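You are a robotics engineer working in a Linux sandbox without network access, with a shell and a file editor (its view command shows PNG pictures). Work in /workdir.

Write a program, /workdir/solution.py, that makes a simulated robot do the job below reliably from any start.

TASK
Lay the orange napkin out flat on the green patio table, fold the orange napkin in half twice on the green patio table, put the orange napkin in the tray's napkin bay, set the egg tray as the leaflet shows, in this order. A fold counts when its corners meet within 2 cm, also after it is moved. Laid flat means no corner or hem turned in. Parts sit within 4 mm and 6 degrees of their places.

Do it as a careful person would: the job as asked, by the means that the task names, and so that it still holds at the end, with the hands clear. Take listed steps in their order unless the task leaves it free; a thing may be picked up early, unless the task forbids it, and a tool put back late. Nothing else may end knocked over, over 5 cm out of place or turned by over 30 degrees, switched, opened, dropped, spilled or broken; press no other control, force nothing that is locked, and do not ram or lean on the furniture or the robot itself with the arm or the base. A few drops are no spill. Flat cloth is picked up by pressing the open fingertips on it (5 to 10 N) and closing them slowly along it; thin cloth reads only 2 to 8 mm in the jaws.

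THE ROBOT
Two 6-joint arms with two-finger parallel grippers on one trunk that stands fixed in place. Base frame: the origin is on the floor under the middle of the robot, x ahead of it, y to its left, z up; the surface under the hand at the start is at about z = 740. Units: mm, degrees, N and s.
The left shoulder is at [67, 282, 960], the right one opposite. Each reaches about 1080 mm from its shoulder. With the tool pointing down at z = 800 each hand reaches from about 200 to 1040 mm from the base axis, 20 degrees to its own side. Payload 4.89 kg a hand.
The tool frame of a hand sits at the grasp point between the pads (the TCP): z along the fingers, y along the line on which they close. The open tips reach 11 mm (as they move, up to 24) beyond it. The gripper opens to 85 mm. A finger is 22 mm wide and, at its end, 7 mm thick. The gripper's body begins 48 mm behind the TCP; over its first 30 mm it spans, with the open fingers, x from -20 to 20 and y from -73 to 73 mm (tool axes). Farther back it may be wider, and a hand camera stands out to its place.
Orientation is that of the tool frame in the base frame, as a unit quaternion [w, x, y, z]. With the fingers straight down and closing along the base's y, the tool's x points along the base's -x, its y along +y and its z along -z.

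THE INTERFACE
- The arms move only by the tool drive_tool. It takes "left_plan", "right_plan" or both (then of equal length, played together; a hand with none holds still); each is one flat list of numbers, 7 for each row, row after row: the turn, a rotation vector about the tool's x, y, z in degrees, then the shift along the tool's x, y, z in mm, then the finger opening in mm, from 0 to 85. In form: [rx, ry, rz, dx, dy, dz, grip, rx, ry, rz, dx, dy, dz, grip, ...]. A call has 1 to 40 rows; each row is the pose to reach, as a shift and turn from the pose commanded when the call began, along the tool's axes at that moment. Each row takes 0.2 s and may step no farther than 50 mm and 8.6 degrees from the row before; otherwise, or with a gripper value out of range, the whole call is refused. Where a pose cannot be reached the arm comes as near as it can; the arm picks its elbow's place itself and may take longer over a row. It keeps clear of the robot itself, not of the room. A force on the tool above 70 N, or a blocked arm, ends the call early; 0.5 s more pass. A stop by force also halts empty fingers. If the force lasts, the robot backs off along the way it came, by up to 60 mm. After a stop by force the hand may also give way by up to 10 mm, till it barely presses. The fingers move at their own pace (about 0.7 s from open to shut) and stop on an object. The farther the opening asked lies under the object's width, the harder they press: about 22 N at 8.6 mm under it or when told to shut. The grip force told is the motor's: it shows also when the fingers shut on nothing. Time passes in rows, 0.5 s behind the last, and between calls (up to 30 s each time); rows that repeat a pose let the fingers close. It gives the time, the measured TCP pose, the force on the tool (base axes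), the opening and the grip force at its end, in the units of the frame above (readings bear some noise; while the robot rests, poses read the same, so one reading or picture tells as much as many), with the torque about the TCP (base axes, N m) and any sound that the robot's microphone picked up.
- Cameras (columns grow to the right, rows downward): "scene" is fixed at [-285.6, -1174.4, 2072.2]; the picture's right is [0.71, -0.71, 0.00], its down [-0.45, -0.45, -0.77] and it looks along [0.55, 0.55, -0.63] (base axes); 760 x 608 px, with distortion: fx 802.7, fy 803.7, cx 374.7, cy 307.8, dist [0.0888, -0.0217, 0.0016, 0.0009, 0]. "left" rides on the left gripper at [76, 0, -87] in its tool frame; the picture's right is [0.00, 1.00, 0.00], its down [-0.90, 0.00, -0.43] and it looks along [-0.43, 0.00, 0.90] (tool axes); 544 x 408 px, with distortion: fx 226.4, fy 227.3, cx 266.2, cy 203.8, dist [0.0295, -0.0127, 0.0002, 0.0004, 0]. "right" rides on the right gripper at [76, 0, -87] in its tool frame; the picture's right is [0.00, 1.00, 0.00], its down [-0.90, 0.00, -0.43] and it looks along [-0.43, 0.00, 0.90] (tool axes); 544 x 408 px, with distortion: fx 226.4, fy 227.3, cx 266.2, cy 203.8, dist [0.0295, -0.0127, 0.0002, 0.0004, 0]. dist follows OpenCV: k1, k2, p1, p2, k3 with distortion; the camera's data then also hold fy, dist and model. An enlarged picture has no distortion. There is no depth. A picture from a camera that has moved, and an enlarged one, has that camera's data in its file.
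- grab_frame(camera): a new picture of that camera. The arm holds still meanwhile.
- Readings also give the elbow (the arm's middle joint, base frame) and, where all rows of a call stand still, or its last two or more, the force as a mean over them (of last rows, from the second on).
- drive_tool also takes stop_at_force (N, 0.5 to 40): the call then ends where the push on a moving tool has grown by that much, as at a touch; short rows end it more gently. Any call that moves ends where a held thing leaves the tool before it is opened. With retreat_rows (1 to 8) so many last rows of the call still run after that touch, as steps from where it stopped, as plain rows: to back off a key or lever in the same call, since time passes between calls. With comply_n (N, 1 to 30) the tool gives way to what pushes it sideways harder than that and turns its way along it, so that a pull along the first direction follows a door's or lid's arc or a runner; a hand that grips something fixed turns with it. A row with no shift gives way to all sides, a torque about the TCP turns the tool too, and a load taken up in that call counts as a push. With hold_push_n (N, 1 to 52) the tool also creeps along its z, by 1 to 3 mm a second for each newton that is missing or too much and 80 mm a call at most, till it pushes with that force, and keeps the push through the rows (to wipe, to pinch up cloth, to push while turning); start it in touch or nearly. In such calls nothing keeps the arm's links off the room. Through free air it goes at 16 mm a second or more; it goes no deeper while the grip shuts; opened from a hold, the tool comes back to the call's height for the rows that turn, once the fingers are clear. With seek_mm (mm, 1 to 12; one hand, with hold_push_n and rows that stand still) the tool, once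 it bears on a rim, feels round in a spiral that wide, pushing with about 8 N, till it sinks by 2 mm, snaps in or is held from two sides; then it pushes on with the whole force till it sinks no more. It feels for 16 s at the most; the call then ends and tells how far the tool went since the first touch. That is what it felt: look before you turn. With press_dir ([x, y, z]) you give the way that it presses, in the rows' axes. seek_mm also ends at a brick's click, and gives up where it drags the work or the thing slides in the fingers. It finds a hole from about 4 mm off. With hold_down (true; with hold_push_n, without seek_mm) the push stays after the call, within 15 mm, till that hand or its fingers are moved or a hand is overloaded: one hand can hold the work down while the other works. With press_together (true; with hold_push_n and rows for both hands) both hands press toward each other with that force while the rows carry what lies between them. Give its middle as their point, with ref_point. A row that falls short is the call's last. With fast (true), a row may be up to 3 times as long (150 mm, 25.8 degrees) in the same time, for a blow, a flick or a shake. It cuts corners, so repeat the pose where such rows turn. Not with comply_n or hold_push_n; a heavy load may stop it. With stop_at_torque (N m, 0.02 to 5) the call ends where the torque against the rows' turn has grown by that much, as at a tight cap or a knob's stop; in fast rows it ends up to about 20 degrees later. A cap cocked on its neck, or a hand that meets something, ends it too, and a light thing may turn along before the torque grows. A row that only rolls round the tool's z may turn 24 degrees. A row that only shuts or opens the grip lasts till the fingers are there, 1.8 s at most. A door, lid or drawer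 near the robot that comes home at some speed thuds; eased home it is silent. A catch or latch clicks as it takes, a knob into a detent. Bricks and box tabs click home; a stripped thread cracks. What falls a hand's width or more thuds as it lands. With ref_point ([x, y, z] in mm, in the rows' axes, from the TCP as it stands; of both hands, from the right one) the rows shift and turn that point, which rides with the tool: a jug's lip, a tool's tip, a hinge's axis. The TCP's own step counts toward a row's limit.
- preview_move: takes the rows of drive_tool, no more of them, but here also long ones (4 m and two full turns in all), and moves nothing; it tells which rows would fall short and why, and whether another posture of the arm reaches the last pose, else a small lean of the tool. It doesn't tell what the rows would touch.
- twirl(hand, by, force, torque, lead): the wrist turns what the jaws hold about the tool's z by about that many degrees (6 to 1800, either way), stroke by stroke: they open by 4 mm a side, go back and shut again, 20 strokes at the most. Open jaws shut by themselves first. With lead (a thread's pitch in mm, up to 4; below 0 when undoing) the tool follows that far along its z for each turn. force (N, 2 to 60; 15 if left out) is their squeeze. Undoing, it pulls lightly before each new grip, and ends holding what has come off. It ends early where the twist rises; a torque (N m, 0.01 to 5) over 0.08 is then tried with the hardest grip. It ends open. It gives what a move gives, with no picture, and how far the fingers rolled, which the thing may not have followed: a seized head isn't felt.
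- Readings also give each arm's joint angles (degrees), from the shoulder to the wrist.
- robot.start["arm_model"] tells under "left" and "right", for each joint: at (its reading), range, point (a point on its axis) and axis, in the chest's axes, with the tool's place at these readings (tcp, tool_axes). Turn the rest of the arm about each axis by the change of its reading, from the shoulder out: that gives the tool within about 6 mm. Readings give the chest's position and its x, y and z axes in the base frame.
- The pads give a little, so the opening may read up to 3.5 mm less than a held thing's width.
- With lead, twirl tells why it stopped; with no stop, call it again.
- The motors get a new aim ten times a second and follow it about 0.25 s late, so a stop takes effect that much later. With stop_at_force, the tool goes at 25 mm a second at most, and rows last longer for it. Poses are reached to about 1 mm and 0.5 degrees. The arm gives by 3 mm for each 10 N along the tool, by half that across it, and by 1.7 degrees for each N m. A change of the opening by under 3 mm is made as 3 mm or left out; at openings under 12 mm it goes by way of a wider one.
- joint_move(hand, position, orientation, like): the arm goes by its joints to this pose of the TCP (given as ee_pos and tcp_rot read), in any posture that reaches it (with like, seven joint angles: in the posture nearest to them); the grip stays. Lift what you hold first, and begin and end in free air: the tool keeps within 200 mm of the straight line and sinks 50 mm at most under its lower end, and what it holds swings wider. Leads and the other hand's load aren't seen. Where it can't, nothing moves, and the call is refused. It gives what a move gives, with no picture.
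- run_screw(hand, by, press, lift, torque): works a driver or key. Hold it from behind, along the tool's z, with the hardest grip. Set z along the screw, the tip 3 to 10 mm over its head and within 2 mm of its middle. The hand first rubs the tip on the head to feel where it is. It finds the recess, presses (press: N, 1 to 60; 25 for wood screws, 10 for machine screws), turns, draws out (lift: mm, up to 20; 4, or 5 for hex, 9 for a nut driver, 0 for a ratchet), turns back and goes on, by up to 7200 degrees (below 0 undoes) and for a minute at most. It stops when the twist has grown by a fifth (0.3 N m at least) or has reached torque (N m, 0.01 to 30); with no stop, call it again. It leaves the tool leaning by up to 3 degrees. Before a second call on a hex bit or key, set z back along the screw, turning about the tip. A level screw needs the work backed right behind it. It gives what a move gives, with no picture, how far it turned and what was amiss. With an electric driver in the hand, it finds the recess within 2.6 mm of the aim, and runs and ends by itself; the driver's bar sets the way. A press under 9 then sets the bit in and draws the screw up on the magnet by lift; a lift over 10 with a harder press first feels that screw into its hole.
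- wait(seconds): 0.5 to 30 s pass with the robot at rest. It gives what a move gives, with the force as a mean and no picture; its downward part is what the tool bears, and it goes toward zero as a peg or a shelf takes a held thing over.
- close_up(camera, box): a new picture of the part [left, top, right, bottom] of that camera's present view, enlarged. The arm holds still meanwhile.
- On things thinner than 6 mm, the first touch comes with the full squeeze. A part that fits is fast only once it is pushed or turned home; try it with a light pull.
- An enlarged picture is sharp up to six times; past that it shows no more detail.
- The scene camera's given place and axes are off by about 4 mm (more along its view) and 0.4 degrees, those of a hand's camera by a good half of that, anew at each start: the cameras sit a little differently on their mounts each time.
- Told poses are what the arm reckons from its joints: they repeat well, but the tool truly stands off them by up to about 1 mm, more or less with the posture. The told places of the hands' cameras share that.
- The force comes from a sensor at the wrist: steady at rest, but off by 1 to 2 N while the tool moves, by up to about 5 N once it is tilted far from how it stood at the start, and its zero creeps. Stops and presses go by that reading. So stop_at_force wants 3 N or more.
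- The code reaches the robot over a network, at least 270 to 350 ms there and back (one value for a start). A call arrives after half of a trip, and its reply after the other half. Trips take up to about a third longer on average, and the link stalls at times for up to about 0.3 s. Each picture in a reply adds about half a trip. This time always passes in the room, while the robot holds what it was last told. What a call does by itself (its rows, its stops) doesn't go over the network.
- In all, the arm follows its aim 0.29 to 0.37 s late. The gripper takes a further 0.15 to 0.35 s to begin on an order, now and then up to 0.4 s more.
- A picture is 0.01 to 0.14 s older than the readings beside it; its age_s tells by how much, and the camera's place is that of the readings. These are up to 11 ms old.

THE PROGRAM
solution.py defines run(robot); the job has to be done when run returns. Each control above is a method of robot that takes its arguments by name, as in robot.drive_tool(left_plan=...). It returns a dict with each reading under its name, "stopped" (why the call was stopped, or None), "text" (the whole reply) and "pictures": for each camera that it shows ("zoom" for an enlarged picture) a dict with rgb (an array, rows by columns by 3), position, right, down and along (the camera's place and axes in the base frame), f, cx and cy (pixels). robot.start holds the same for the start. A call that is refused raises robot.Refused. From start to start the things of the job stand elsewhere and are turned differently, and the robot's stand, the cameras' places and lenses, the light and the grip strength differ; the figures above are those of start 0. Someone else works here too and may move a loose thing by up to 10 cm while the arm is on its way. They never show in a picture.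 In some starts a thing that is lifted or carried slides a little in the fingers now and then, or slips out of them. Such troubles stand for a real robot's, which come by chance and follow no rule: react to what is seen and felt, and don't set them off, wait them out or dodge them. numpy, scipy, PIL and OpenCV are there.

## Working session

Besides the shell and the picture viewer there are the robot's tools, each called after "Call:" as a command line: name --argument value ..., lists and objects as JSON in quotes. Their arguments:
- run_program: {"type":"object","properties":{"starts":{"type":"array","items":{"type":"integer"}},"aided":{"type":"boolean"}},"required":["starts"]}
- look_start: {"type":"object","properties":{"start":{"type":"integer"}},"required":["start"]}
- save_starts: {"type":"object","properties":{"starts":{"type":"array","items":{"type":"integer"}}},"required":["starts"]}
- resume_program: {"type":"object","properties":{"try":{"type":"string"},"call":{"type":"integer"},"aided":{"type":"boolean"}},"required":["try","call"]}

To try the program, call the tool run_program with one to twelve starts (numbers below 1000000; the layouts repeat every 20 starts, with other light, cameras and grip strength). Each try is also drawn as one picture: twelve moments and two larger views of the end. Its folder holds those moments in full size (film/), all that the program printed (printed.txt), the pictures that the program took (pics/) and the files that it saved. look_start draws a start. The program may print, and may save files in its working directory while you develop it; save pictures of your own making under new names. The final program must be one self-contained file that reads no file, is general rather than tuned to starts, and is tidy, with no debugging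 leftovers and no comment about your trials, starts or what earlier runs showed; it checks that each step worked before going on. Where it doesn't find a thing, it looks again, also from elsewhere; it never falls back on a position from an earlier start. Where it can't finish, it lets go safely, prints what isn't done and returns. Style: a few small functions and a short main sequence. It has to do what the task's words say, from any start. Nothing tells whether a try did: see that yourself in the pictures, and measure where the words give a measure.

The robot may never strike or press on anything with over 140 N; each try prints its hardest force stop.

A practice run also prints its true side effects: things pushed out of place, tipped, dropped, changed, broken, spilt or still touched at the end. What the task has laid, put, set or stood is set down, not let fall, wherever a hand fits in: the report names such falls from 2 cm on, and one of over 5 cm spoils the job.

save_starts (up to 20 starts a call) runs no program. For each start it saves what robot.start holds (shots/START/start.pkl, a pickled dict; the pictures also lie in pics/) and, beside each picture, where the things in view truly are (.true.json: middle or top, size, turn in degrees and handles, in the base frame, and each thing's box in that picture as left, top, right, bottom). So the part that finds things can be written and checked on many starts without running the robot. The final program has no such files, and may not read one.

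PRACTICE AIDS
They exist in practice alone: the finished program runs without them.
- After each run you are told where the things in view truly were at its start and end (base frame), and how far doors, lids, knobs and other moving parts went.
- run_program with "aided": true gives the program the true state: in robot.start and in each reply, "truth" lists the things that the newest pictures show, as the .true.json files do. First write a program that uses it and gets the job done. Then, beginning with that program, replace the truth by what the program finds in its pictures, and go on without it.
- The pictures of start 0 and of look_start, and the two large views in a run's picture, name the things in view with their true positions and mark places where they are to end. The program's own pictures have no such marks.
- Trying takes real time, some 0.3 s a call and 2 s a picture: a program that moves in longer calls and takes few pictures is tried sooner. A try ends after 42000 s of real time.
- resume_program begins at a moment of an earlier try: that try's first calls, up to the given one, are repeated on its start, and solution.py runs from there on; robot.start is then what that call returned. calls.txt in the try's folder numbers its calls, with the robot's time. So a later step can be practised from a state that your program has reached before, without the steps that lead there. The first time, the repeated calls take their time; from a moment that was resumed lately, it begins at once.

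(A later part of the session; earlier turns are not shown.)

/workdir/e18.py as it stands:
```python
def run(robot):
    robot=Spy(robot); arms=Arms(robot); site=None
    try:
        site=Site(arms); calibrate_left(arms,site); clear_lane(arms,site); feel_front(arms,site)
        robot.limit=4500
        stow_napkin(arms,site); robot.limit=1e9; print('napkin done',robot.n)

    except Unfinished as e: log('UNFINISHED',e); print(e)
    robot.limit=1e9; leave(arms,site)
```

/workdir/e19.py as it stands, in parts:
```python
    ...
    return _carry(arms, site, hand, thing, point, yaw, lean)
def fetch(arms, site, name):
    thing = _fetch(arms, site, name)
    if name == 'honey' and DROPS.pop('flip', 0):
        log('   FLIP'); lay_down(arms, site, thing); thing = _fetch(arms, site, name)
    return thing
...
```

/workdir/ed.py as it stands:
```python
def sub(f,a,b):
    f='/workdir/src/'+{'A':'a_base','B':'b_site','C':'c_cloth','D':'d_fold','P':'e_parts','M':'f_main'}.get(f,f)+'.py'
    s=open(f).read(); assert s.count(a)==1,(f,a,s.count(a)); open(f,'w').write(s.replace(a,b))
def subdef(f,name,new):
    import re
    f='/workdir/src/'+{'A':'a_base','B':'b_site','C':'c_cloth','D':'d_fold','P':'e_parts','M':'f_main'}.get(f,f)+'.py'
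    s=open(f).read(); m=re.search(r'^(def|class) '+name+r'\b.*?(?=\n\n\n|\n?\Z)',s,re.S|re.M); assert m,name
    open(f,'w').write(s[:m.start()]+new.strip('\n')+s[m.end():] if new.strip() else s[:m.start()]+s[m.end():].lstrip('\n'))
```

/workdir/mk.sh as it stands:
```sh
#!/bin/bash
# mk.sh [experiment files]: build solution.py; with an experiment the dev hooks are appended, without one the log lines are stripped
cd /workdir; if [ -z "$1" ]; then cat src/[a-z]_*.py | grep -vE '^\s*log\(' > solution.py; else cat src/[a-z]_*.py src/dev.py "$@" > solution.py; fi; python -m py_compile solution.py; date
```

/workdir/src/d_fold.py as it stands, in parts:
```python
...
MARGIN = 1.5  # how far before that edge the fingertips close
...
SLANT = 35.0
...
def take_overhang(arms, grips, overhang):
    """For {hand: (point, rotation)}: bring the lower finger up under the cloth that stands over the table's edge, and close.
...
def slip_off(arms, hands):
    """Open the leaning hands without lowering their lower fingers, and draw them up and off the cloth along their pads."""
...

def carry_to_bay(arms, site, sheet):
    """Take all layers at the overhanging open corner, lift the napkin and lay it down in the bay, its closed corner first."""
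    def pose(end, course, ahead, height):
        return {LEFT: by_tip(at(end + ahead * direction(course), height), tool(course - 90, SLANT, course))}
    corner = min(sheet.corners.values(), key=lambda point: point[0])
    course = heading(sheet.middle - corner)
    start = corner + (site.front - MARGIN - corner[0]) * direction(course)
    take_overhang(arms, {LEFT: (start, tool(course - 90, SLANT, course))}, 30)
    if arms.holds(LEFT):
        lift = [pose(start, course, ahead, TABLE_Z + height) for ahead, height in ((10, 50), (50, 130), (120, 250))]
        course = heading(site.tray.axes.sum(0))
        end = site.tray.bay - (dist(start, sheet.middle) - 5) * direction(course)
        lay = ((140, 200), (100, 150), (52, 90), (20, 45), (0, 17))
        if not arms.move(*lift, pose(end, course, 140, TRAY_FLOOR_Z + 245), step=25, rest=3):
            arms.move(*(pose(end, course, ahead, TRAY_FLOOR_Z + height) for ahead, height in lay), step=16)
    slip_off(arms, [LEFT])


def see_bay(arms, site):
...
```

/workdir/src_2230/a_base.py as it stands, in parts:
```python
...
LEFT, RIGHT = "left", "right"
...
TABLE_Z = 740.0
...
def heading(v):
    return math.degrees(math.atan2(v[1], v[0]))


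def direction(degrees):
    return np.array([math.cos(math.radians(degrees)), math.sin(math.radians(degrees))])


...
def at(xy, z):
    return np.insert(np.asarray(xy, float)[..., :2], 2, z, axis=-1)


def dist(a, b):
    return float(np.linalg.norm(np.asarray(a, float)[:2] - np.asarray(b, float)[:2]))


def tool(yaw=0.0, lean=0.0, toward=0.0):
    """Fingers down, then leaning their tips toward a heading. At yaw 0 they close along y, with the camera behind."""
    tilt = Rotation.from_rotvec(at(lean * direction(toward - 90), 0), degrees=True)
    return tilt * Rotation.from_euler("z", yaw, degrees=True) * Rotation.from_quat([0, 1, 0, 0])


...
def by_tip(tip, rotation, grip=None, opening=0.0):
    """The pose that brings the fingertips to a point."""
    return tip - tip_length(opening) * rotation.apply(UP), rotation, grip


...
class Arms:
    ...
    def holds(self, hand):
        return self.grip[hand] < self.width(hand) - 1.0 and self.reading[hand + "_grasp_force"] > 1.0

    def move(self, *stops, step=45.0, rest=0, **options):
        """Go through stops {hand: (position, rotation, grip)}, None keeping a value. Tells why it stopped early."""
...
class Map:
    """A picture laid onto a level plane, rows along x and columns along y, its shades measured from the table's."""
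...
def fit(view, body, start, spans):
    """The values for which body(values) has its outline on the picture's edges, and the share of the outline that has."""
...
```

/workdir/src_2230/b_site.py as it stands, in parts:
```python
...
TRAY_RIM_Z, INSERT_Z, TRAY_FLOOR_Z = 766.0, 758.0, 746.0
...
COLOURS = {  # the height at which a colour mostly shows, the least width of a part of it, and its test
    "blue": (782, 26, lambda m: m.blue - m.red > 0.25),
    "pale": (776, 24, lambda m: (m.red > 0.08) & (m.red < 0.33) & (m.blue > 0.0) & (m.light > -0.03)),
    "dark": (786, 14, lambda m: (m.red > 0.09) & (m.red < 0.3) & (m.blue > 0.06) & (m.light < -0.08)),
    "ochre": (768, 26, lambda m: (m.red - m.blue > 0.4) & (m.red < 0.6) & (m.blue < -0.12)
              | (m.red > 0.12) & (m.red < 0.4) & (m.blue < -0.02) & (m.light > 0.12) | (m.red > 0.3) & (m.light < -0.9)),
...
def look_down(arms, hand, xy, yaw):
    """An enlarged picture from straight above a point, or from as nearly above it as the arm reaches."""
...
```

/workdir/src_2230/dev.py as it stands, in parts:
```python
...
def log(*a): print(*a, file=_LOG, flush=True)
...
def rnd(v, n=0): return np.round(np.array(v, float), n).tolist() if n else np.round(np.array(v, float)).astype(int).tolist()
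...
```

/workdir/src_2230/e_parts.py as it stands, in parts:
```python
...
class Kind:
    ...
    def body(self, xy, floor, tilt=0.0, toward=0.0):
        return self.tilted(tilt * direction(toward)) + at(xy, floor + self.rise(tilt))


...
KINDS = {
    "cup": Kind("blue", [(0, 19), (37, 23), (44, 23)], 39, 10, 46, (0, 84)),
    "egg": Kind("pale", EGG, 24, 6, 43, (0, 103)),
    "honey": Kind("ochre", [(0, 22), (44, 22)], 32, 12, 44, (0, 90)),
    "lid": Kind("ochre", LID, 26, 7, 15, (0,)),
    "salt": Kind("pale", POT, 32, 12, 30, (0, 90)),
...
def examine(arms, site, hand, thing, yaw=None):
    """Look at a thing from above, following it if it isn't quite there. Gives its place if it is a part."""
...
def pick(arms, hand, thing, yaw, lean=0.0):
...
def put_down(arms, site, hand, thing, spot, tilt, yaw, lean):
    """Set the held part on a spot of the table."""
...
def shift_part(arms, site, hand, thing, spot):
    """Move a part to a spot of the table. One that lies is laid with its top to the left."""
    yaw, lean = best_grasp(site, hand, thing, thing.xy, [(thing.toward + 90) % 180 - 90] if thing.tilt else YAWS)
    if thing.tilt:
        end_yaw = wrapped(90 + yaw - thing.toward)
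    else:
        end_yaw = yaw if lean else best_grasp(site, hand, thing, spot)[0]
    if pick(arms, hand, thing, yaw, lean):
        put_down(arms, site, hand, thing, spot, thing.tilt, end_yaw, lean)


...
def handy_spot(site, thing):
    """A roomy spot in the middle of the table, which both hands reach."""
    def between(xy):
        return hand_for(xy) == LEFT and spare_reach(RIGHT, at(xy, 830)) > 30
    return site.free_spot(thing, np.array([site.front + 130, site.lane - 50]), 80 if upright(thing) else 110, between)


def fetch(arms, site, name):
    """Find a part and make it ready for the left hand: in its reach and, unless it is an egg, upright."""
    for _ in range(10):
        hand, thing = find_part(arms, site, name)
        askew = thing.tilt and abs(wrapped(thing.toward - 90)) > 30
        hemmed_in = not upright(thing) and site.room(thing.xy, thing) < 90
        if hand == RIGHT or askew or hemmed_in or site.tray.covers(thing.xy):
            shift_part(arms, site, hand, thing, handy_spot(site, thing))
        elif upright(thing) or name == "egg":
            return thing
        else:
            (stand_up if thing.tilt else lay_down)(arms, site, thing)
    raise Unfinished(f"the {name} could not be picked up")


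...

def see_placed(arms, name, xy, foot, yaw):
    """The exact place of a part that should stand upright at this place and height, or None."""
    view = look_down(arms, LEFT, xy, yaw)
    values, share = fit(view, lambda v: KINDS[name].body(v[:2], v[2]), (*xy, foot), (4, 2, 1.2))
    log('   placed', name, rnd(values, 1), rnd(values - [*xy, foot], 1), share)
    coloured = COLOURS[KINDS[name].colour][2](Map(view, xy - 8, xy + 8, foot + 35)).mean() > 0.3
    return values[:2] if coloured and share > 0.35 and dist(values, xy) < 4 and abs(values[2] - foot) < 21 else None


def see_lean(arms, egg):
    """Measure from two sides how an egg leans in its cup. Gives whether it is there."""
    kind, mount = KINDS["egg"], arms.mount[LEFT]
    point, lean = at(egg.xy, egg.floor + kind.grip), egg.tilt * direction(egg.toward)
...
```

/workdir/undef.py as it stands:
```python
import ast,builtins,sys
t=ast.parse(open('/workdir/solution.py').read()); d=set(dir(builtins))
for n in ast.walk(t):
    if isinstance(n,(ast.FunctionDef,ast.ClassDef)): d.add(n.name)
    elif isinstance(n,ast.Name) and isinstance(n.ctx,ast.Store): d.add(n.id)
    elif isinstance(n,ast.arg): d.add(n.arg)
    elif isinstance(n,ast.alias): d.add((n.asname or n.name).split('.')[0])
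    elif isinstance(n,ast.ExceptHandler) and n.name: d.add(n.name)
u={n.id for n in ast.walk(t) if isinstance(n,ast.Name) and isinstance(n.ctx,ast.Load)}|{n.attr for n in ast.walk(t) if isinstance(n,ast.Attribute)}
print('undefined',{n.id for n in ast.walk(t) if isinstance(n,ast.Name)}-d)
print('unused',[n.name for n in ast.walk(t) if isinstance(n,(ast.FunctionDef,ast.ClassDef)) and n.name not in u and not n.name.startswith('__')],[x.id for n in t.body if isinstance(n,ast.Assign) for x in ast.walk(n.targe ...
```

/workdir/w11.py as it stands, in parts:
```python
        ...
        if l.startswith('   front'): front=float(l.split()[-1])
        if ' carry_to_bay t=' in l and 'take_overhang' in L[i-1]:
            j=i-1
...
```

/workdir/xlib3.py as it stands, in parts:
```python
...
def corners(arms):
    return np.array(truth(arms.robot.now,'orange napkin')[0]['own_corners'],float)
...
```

```bash
cd /workdir && PYTHONPATH=. python - <<'E'
from ed import *
subdef('P','see_placed','''def see_placed(arms, name, xy, foot, yaw):
    """The exact place of a part that should stand upright at this place and height, or None."""
    kind, view = KINDS[name], look_down(arms, LEFT, xy, yaw)
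    values, share = fit(view, lambda v: kind.body(v[:2], v[2]), (*xy, foot), (4, 2, 1.2))
    log('   placed', name, rnd(values, 1), rnd(values - [*xy, foot], 1), share)
    top = Map(view, xy - 8, xy + 8, foot + 35)
    if COLOURS[kind.colour][2](top).mean() < 0.3 or kind.colour == "ochre" and (np.median(top.light) < -0.8) != (name == "honey"):
        return None
    if kind.colour == "dark":  # its outline hardly shows against the insert
        return xy if share > 0.25 and dist(values, xy) < 7 else None
    return values[:2] if share > 0.35 and dist(values, xy) < 4 and abs(values[2] - foot) < 21 else None
''')
sub('P','''    """Move a part to a spot of the table. One that lies is laid with its top to the left."""''','''    """Move a part to a spot of the table. One that lies is laid with its top to the left. Gives whether it could be picked up."""''')
sub('P','''    if pick(arms, hand, thing, yaw, lean):
        put_down(arms, site, hand, thing, spot, thing.tilt, end_yaw, lean)
''','''    picked = pick(arms, hand, thing, yaw, lean)
    if picked:
        put_down(arms, site, hand, thing, spot, thing.tilt, end_yaw, lean)
    return picked
''')
sub('P','''def fetch(arms, site, name):''','''def make_room(arms, site, hand, thing):
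    """Move away the loose parts that stand so near to a thing that they may be in the fingers' way."""
    for other in site.things:
        if other is not thing and not other.placed and dist(other.xy, thing.xy) < 75 and examine(arms, site, hand, other) is not None:
            shift_part(arms, site, hand, other, handy_spot(site, other))


def fetch(arms, site, name):''')
sub('P','''            shift_part(arms, site, hand, thing, handy_spot(site, thing))
        elif upright''','''            if not shift_part(arms, site, hand, thing, handy_spot(site, thing)):
                make_room(arms, site, hand, thing)
        elif upright''')
subdef('D','carry_to_bay','''def carry_to_bay(arms, site, sheet):
    """Take all layers at the overhanging open corner, let the napkin hang and draw it backward into the bay, so that it lies taut."""
    def pose(end, course, ahead, height, lean):
        return {LEFT: by_tip(at(end + ahead * direction(course), height), tool(course - 90, lean, course))}
    corner = min(sheet.corners.values(), key=lambda point: point[0])
    course = heading(sheet.middle - corner)
    start = corner + (site.front - MARGIN - corner[0]) * direction(course)
    take_overhang(arms, {LEFT: (start, tool(course - 90, SLANT, course))}, 30)
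    if arms.holds(LEFT):
        lift = [pose(start, course, ahead, TABLE_Z + height, lean) for ahead, height, lean in ((10, 50, SLANT), (50, 130, 20), (120, 250, 4))]
        course = heading(site.tray.axes.sum(0))
        end = site.tray.bay - (dist(start, sheet.middle) - 5) * direction(course)
        lay = ((240, 255, 4), (240, 200, 4), (185, 148, 12), (122, 90, 22), (70, 50, 32), (35, 32, SLANT), (0, 17, SLANT))
        hang, *lay = (pose(end, course, ahead, TRAY_FLOOR_Z + height, lean) for ahead, height, lean in lay)
        if not arms.move(*lift, hang, step=25, rest=3):
            arms.move(*lay, step=16)
    slip_off(arms, [LEFT])
''')
E
cat w10.py; python w10.py 043; sed -n 1,60p e19.py
```

```text
import sys,re,json,glob,numpy as np
# per fold and hand: vision error of far, pull-in, landing error (signed)
def C(l):
    m=re.search(r'\[\[-?\d+, -?\d+, \d+\].*?\]\]',l); return np.array(json.loads(m.group(0)),float) if m else None
for d in sorted(sum((glob.glob('runs/'+a+'_*') for a in sys.argv[1:]),[])):
    L=open(d+'/log.txt').read().split('\n'); front=float([l for l in L if l.startswith('   front')][0].split()[-1])
    for i,l in enumerate(L):
        if not (l.startswith('   fold right') and ' take_overhang ' in L[i+1]): continue
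        est=[json.loads('['+re.sub(r'\] ','],',x.split(None,2)[2])+']') for x in L[i-1:i+1]]
        c0=next(C(x) for x in L[i::-1] if x.startswith('#') and C(x) is not None)
        rest=[x for x in L[i+1:i+30] if x.startswith('#')]
        k=next((k for k,x in enumerate(rest) if ' take_overhang ' not in x),None)
        if k is None or ' make ' not in rest[k]: continue
        g=[x for x in rest[:k] if 'close_up' not in x][-1]; cg=C(g); w=re.findall(r' w([\d.]+)',g)
        ce=next((C(x) for x in rest[k:] if 'see_napkin' in x and C(x) is not None),None)
        if ce is None: continue
        o=np.argsort(c0[:,0]); near,far=o[:2],o[2:]; second=np.ptp(c0[:,1])<100
        if not second:
            near=sorted(near,key=lambda a:-c0[a,1]); far=sorted(far,key=lambda a:-c0[a,1]); out=[]
            for j in (0,1):
                n,f=near[j],far[j]; ef=np.array(est[j][1])+[0,28*(1-2*j)]
                out.append(f"near({c0[n,0]-front:3.0f},{c0[n,2]-740:3.0f}) fz{c0[f,2]-740:2.0f} est-true({ef[0]-c0[f,0]:3.0f},{ef[1]-c0[f,1]:3.0f}) b{est[j][2]} w{w[j] if len(w)>j else '?'} pull{cg[f,0]-c0[f,0]:3.0f}/{ce[f,0]-c0[f,0]:3.0f} land-est({ce[n,0]-ef[0]:3.0f},{ce[n,1]-ef[1]:3.0f},{ce[n,2]-740:2.0f}) gap{np.linalg.norm(ce[n]-ce[f]):3.0f}")
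            print(d[5:8],d[-2:],rest[0].split()[0].ljust(4),' | '.join(out))
        else:
            print(d[5:8],d[-2:],rest[0].split()[0].ljust(4),'   SECOND b',est[0][2],est[1][2],'w',*w,'near',[(int(c0[a,0]-front),int(c0[a,2]-740)) for a in near],'pull',(cg-c0)[far,0],'end-est far',(ce[far]-[*(np.array(est[1][1])-[0,28]),740]).astype(int).tolist(),'near',(ce[near]-[*(np.array(est[1][1])-[0,28]),740]).astype(int).tolist(),'gap',round(np.linalg.norm(ce[:,None]-ce,axis=2).max()))
043 01 #158 near(-14, 11) fz 1 est-true(  6,  4) b15 w1.4 pull -1/  2 land-est( -6,  3, 4) gap  6 | near(-18, -2) fz11 est-true( 10, -3) b17 w1.4 pull -2/ 11 land-est(  2,  6, 1) gap  2
043 01 #176    SECOND b 21 20 w 2.2 2.2 near [(-15, -5), (-14, -2)] pull [-2. -1.] end-est far [[0, 0, 1], [3, 2, 1]] near [[-1, -2, 9], [2, 0, 6]] gap 10
043 02 #163 near(-13, -9) fz11 est-true(  9,  3) b16 w1.8 pull  1/  6 land-est(  0, -7, 2) gap  3 | near( -8,-12) fz 2 est-true(  2, -1) b17 w1.8 pull-10/ -8 land-est(  8,  6, 5) gap 21
043 02 #181    SECOND b 10 9 w 2.1 2.1 near [(-19, 0), (-11, 4)] pull [0. 0.] end-est far [[-4, -2, 2], [-3, -1, 2]] near [[1, 19, 9], [-5, 0, 4]] gap 23
043 02 #413 near(-14, -2) fz 1 est-true( -3, 10) b16 w1.8 pull  0/  0 land-est( -8, -2, 4) gap 14 | near(-11,  9) fz14 est-true(  9,  0) b17 w1.8 pull  0/  1 land-est(-13,  4, 7) gap  9
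043 02 #431    SECOND b 16 13 w 2.1 2.1 near [(-13, 14), (-10, 8)] pull [-5. -5.] end-est far [[-12, -2, 1], [-6, 10, 1]] near [[-16, -6, 1], [-12, -2, 7]] gap 19
043 05 #144 near( -4,-10) fz 1 est-true( 10,  9) b12 w1.8 pull  0/  4 land-est( -6, -9,10) gap  9 | near(-10,-17) fz13 est-true( 11,  2) b19 w1.8 pull  0/  7 land-est(  5, -3,11) gap 12
043 05 #162    SECOND b 11 11 w 2.1 2.1 near [(-14, 6), (-13, 1)] pull [-2. -2.] end-est far [[-11, 8, 8], [-10, 8, 1]] near [[-2, 1, 9], [-7, 12, 12]] gap 13
043 05 #399 near( -8, 14) fz 1 est-true(  1,  2) b14 w1.8 pull  0/  3 land-est( -9,  2, 3) gap 12 | near(-15, -4) fz 8 est-true(  2, -4) b17 w1.8 pull  0/  3 land-est(  0,  7,11) gap 11
043 05 #417    SECOND b 19 17 w 2.1 2.1 near [(-11, 7), (-10, -9)] pull [0. 0.] end-est far [[-3, -1, 1], [1, 8, 3]] near [[-4, 4, 3], [-6, 2, 14]] gap 14
043 06 #114 near(-17, -3) fz 5 est-true(  4,  6) b14 w1.6 pull  0/  0 land-est(  0,  3, 7) gap  9 | near(-20, -2) fz10 est-true(  9, -1) b17 w1.6 pull  0/  4 land-est(  3,  4, 4) gap  8
043 06 #132    SECOND b 17 17 w 2.0 2.0 near [(-17, -3), (-15, -1)] pull [0. 0.] end-est far [[-5, -1, 2], [1, -4, 3]] near [[5, 5, 4], [8, -1, 3]] gap 13
043 07 #169 near(-13, -6) fz10 est-true( -2,  5) b15 w1.6 pull  0/  3 land-est( -5,  3,17) gap 16 | near(-13,  3) fz12 est-true(  5, -3) b15 w1.6 pull  0/  6 land-est( -1,  6, 5) gap  3
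043 07 #187    SECOND b 19 15 w 2.0 2.0 near [(-12, -4), (-11, -2)] pull [0. 0.] end-est far [[-5, -4, 7], [3, 6, 9]] near [[-2, 3, 8], [3, 6, 10]] gap 13
043 07 #330 near(-13, -8) fz12 est-true(  9, -4) b18 w1.6 pull  0/  4 land-est( -5,  1,11) gap  2 | near( -7,-13) fz 7 est-true(  8, -7) b14 w3.2 pull  0/  8 land-est(-14, 13,19) gap 21
043 07 #348    SECOND b 17 12 w 2.0 2.0 near [(-10, 6), (-3, 18)] pull [0. 0.] end-est far [[-2, 5, 9], [0, 3, 7]] near [[-9, 3, 9], [-6, 27, 5]] gap 25
043 10 #127 near(-16, -1) fz12 est-true(  2,  6) b16 w1.6 pull  0/  1 land-est(-10, -3, 8) gap  9 | near(-12,  0) fz 9 est-true(  3,  1) b15 w1.6 pull  0/  1 land-est( -6,  1, 6) gap  5
043 10 #145    SECOND b 14 12 w 2.3 2.1 near [(-13, 7), (-11, 4)] pull [-1. -1.] end-est far [[-5, -6, 6], [-4, 4, 6]] near [[-5, -2, 6], [-1, 6, 6]] gap 13
043 11 #93  near(-17, -2) fz11 est-true( 10,  9) b14 w1.6 pull  0/  2 land-est( -2,  3, 6) gap 10 | near(-20,  5) fz12 est-true( 10, -4) b18 w1.6 pull  0/  6 land-est(  6,  4, 1) gap 10
043 11 #111    SECOND b 18 17 w 2.3 2.0 near [(-12, -6), (-9, -9)] pull [ 0. -1.] end-est far [[-4, 5, 1], [0, -2, 2]] near [[-3, 8, 4], [2, 1, 9]] gap 11
043 11 #309 near(-12, -7) fz 6 est-true(  4,  0) b17 w1.6 pull  0/  0 land-est(-10,  1,10) gap  7 | near(-11, -2) fz 6 est-true(  4,-12) b15 w1.6 pull  0/  2 land-est( -5,  4, 6) gap  9
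043 11 #327    SECOND b 19 18 w 2.0 2.9 near [(-15, 6), (-8, 1)] pull [-1. -2.] end-est far [[-3, -3, 4], [-3, 2, 9]] near [[0, 8, 8], [-10, 3, 13]] gap 13
043 11 #443 near(-20,  7) fz 1 est-true( 11,  8) b17 w2.0 pull  0/  1 land-est(  0, -6, 3) gap 10 | near(-18, -5) fz 1 est-true(  5, -3) b16 w1.6 pull -1/  0 land-est(  4,  0, 3) gap 10
043 11 #461    SECOND b 14 12 w 2.0 2.3 near [(-14, 2), (-10, -4)] pull [-3. -3.] end-est far [[-10, 10, 1], [-9, 1, 4]] near [[-5, 0, 6], [-15, 11, 14]] gap 17
043 11 #560 near(-10,  8) fz10 est-true(  7, -1) b14 w1.6 pull  0/  1 land-est(-12,  2, 8) gap  6 | near(-16, -2) fz15 est-true(  7,-11) b19 w1.6 pull  0/  5 land-est(  0,  4, 4) gap  6
043 11 #578    SECOND b 20 17 w 2.0 2.0 near [(-14, 3), (-8, 4)] pull [-1.  0.] end-est far [[-3, -3, 7], [-2, 5, 8]] near [[1, 8, 14], [-6, 6, 11]] gap 14
043 12 #107 near(-13, -3) fz15 est-true(  8, 13) b15 w1.7 pull  0/  4 land-est( -7, -3,12) gap  8 | near(-12, -5) fz 9 est-true(  2,  2) b16 w1.7 pull  0/  1 land-est(  0,  1, 9) gap  2
043 12 #125    SECOND b 13 12 w 2.1 2.1 near [(-14, 8), (-12, 9)] pull [0. 0.] end-est far [[-7, -2, 7], [-2, 3, 6]] near [[0, 6, 7], [2, 5, 6]] gap 11
043 13 #100 near(-20, -4) fz 1 est-true(  5,  1) b16 w1.5 pull -1/  0 land-est(  3,  5, 2) gap  9 | near(-19, -3) fz 5 est-true(  7, -4) b16 w1.5 pull  0/  2 land-est(  0,  8, 2) gap  7
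043 13 #118    SECOND b 19 16 w 2.1 2.1 near [(-15, -6), (-12, -1)] pull [0. 0.] end-est far [[-1, 6, 1], [3, -1, 1]] near [[-3, 3, 8], [1, 0, 6]] gap 10
043 16 #122 near(-16, -5) fz 2 est-true(  3,  2) b15 w1.4 pull  0/  4 land-est( -5,  3, 3) gap  8 | near(-15, -1) fz12 est-true(  9, -5) b15 w1.4 pull  0/  8 land-est(  0,  9, 3) gap  3
043 16 #140    SECOND b 17 15 w 2.2 2.2 near [(-13, 0), (-11, 1)] pull [0. 0.] end-est far [[-6, -2, 1], [0, 4, 2]] near [[0, 6, 5], [2, 5, 4]] gap 11
043 16 #214 near(-11, -5) fz 3 est-true(  3,  6) b14 w1.4 pull  0/  2 land-est( -5, -4, 8) gap  6 | near(-14, -3) fz 8 est-true(  3, -1) b19 w1.4 pull -4/ -3 land-est( -2,  7, 9) gap 11
043 16 #232    SECOND b 11 11 w 2.2 2.2 near [(-16, 4), (-8, 9)] pull [0. 0.] end-est far [[-10, 0, 3], [-8, 5, 3]] near [[-8, 10, 7], [-9, 8, 3]] gap 11
043 18 #106 near(-16,  0) fz 9 est-true(  2, 11) b18 w1.6 pull  0/  2 land-est( -3,  0, 6) gap 10 | near(-11,  9) fz 9 est-true(  3,  1) b16 w1.6 pull  0/  2 land-est( -5,  3, 6) gap  6
043 18 #124    SECOND b 14 14 w 2.1 2.3 near [(-15, 7), (-12, 5)] pull [-1. -6.] end-est far [[-11, 0, 3], [-7, 2, 4]] near [[-1, -1, 4], [4, 5, 7]] gap 16
043 19 #148 near( -7, 16) fz11 est-true( -1,  1) b17 w1.6 pull  0/  2 land-est( -1, -6, 7) gap  6 | near( -7,-10) fz 1 est-true(  5, -3) b15 w1.6 pull  0/  3 land-est( -9,  1,14) gap 15
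043 19 #166    SECOND b 16 14 w 1.9 1.9 near [(-15, 12), (-12, -2)] pull [-4. -3.] end-est far [[-12, 0, 3], [-10, -2, 2]] near [[1, 9, 6], [-12, -6, 12]] gap 21
# parts stress test: the napkin is dumped in the bay, parts are let fall in some carries
import random
_carry, _fetch = carry, fetch
DROPS = {}
def carry(arms, site, hand, thing, point, yaw, lean=0.0):
    if DROPS.get('on') and DROPS.get(thing.name, 0) < DROPS['most'].get(thing.name, 1) and dist(point, arms.position(hand)) > 40 and RNG.random() < 0.55:
        DROPS[thing.name] = DROPS.get(thing.name, 0) + 1
        move = arms.move
        def cut(*stops, **kw):
            arms.move = move; g = arms.grip[hand]; k = RNG.choice([0, 1, 1, 2])
            st = [dict(s) for s in stops[:k + 5]]
            for s in st[k + 1:]: s[hand] = (*s[hand][:2], g + 22)
            log('   DROP', thing.name, k)
            move(*st, **kw); move({hand: (None, None, g)}, rest=3)
        arms.move = cut
    return _carry(arms, site, hand, thing, point, yaw, lean)
def fetch(arms, site, name):
    thing = _fetch(arms, site, name)
    if name == 'honey' and DROPS.pop('flip', 0):
        log('   FLIP'); lay_down(arms, site, thing); thing = _fetch(arms, site, name)
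    return thing
def run(robot):
    global RNG
    robot=Spy(robot); arms=Arms(robot); site=None
    RNG = random.Random(int(abs(arms.position(LEFT)).sum() * 10) + int(robot.start['pictures']['left']['rgb'].sum()))
    try:
        site=Site(arms); calibrate_left(arms,site); clear_lane(arms,site)
        missed=[]
        for _ in range(6):
            sheet=see_bay(arms,site)
            if site.tray.covers(sheet.middle): break
            if take_corner(arms,site,sheet.outline,None,missed):
                b=site.tray.bay
                arms.move({LEFT:(arms.position(LEFT)+400*UP,None,None)},{LEFT:(at(b+[10,0],1190),None,None)},step=30,rest=4)
                arms.move({LEFT:(at(b+[20,0],1000),None,None)},{LEFT:(at(b+[50,0],800),None,None)},step=20)
            let_go(arms,site)
        robot.limit=5000; DROPS.update(on=1, most={'cup':2,'egg':1}, flip=RNG.random()<0.5)
        set_tray(arms,site); print('done',DROPS)
    except Unfinished as e: log('UNFINISHED',e); print(e,DROPS)
    robot.limit=1e9; leave(arms,site)
```

```bash
cd /workdir
./mk.sh e18.py && python undef.py; ls fake.py k6.py; sed -n 1,30p k6.py
```

```text
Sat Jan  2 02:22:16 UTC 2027
undefined set()
unused ['true_T'] []
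fake.py
k6.py
exec(open('/workdir/fake.py').read())
def S(o): return Sheet(None,o)
Sheet.side=lambda s,k: (s.corners[-1,k],s.corners[1,k])
def see_napkin(a,s): a.move({h:park_pose(h) for h in HANDS})
for T in [(680,70),(680,120),(730,70),(780,120),(730,-80),(730,-30),(830,120),(880,-80),(830,20),(680,-80),(880,120)]:
    s=FSite(T); r=Fake(); a=Arms(r); a.move({h:park_pose(h) for h in HANDS}); f=s.front; y=s.lane-np.clip(s.lane,-15,55)
    slide_out(a,s,S(rect(f+30,f+348,s.lane-159,s.lane+159)),0)
    Fold(s,S(rect(f-17,f+301,y-159,y+159)),False,0).make(a); see_napkin(a,s); report(T,r); r.worst={}
    slide_out(a,s,S(rect(f+125,f+284,y-159,y+159)),-90)
    slide_out(a,s,S(rect(f-15,f+303,y-80,y+80)),0)
    Fold(s,S(rect(f-17,f+301,y-80,y+80)),True,0).make(a); see_napkin(a,s); report('  second',r); r.worst={}
    slide_out(a,s,S(rect(f+125,f+284,y-80,y+80)),-135)
    carry_to_bay(a,s,S(poly((f-45,y),(f+68,y-113),(f+181,y),(f+68,y+113)))); report('  carry',r)
```

```bash
cd /workdir && python k6.py 2>&1 | grep -E 'carry|Error|Trace' | cut -c1-250
```

```text
  carry
  carry
  carry
  carry
  carry
  carry
  carry
  carry
  carry
  carry
  carry 
    carry_to_bay: err 7 ('l', [922.0, 581.0, 1025.0], [-19.0, 61.0, 15.0, 80.0, 92.0, -64.0]) clear 329 dq 11
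```

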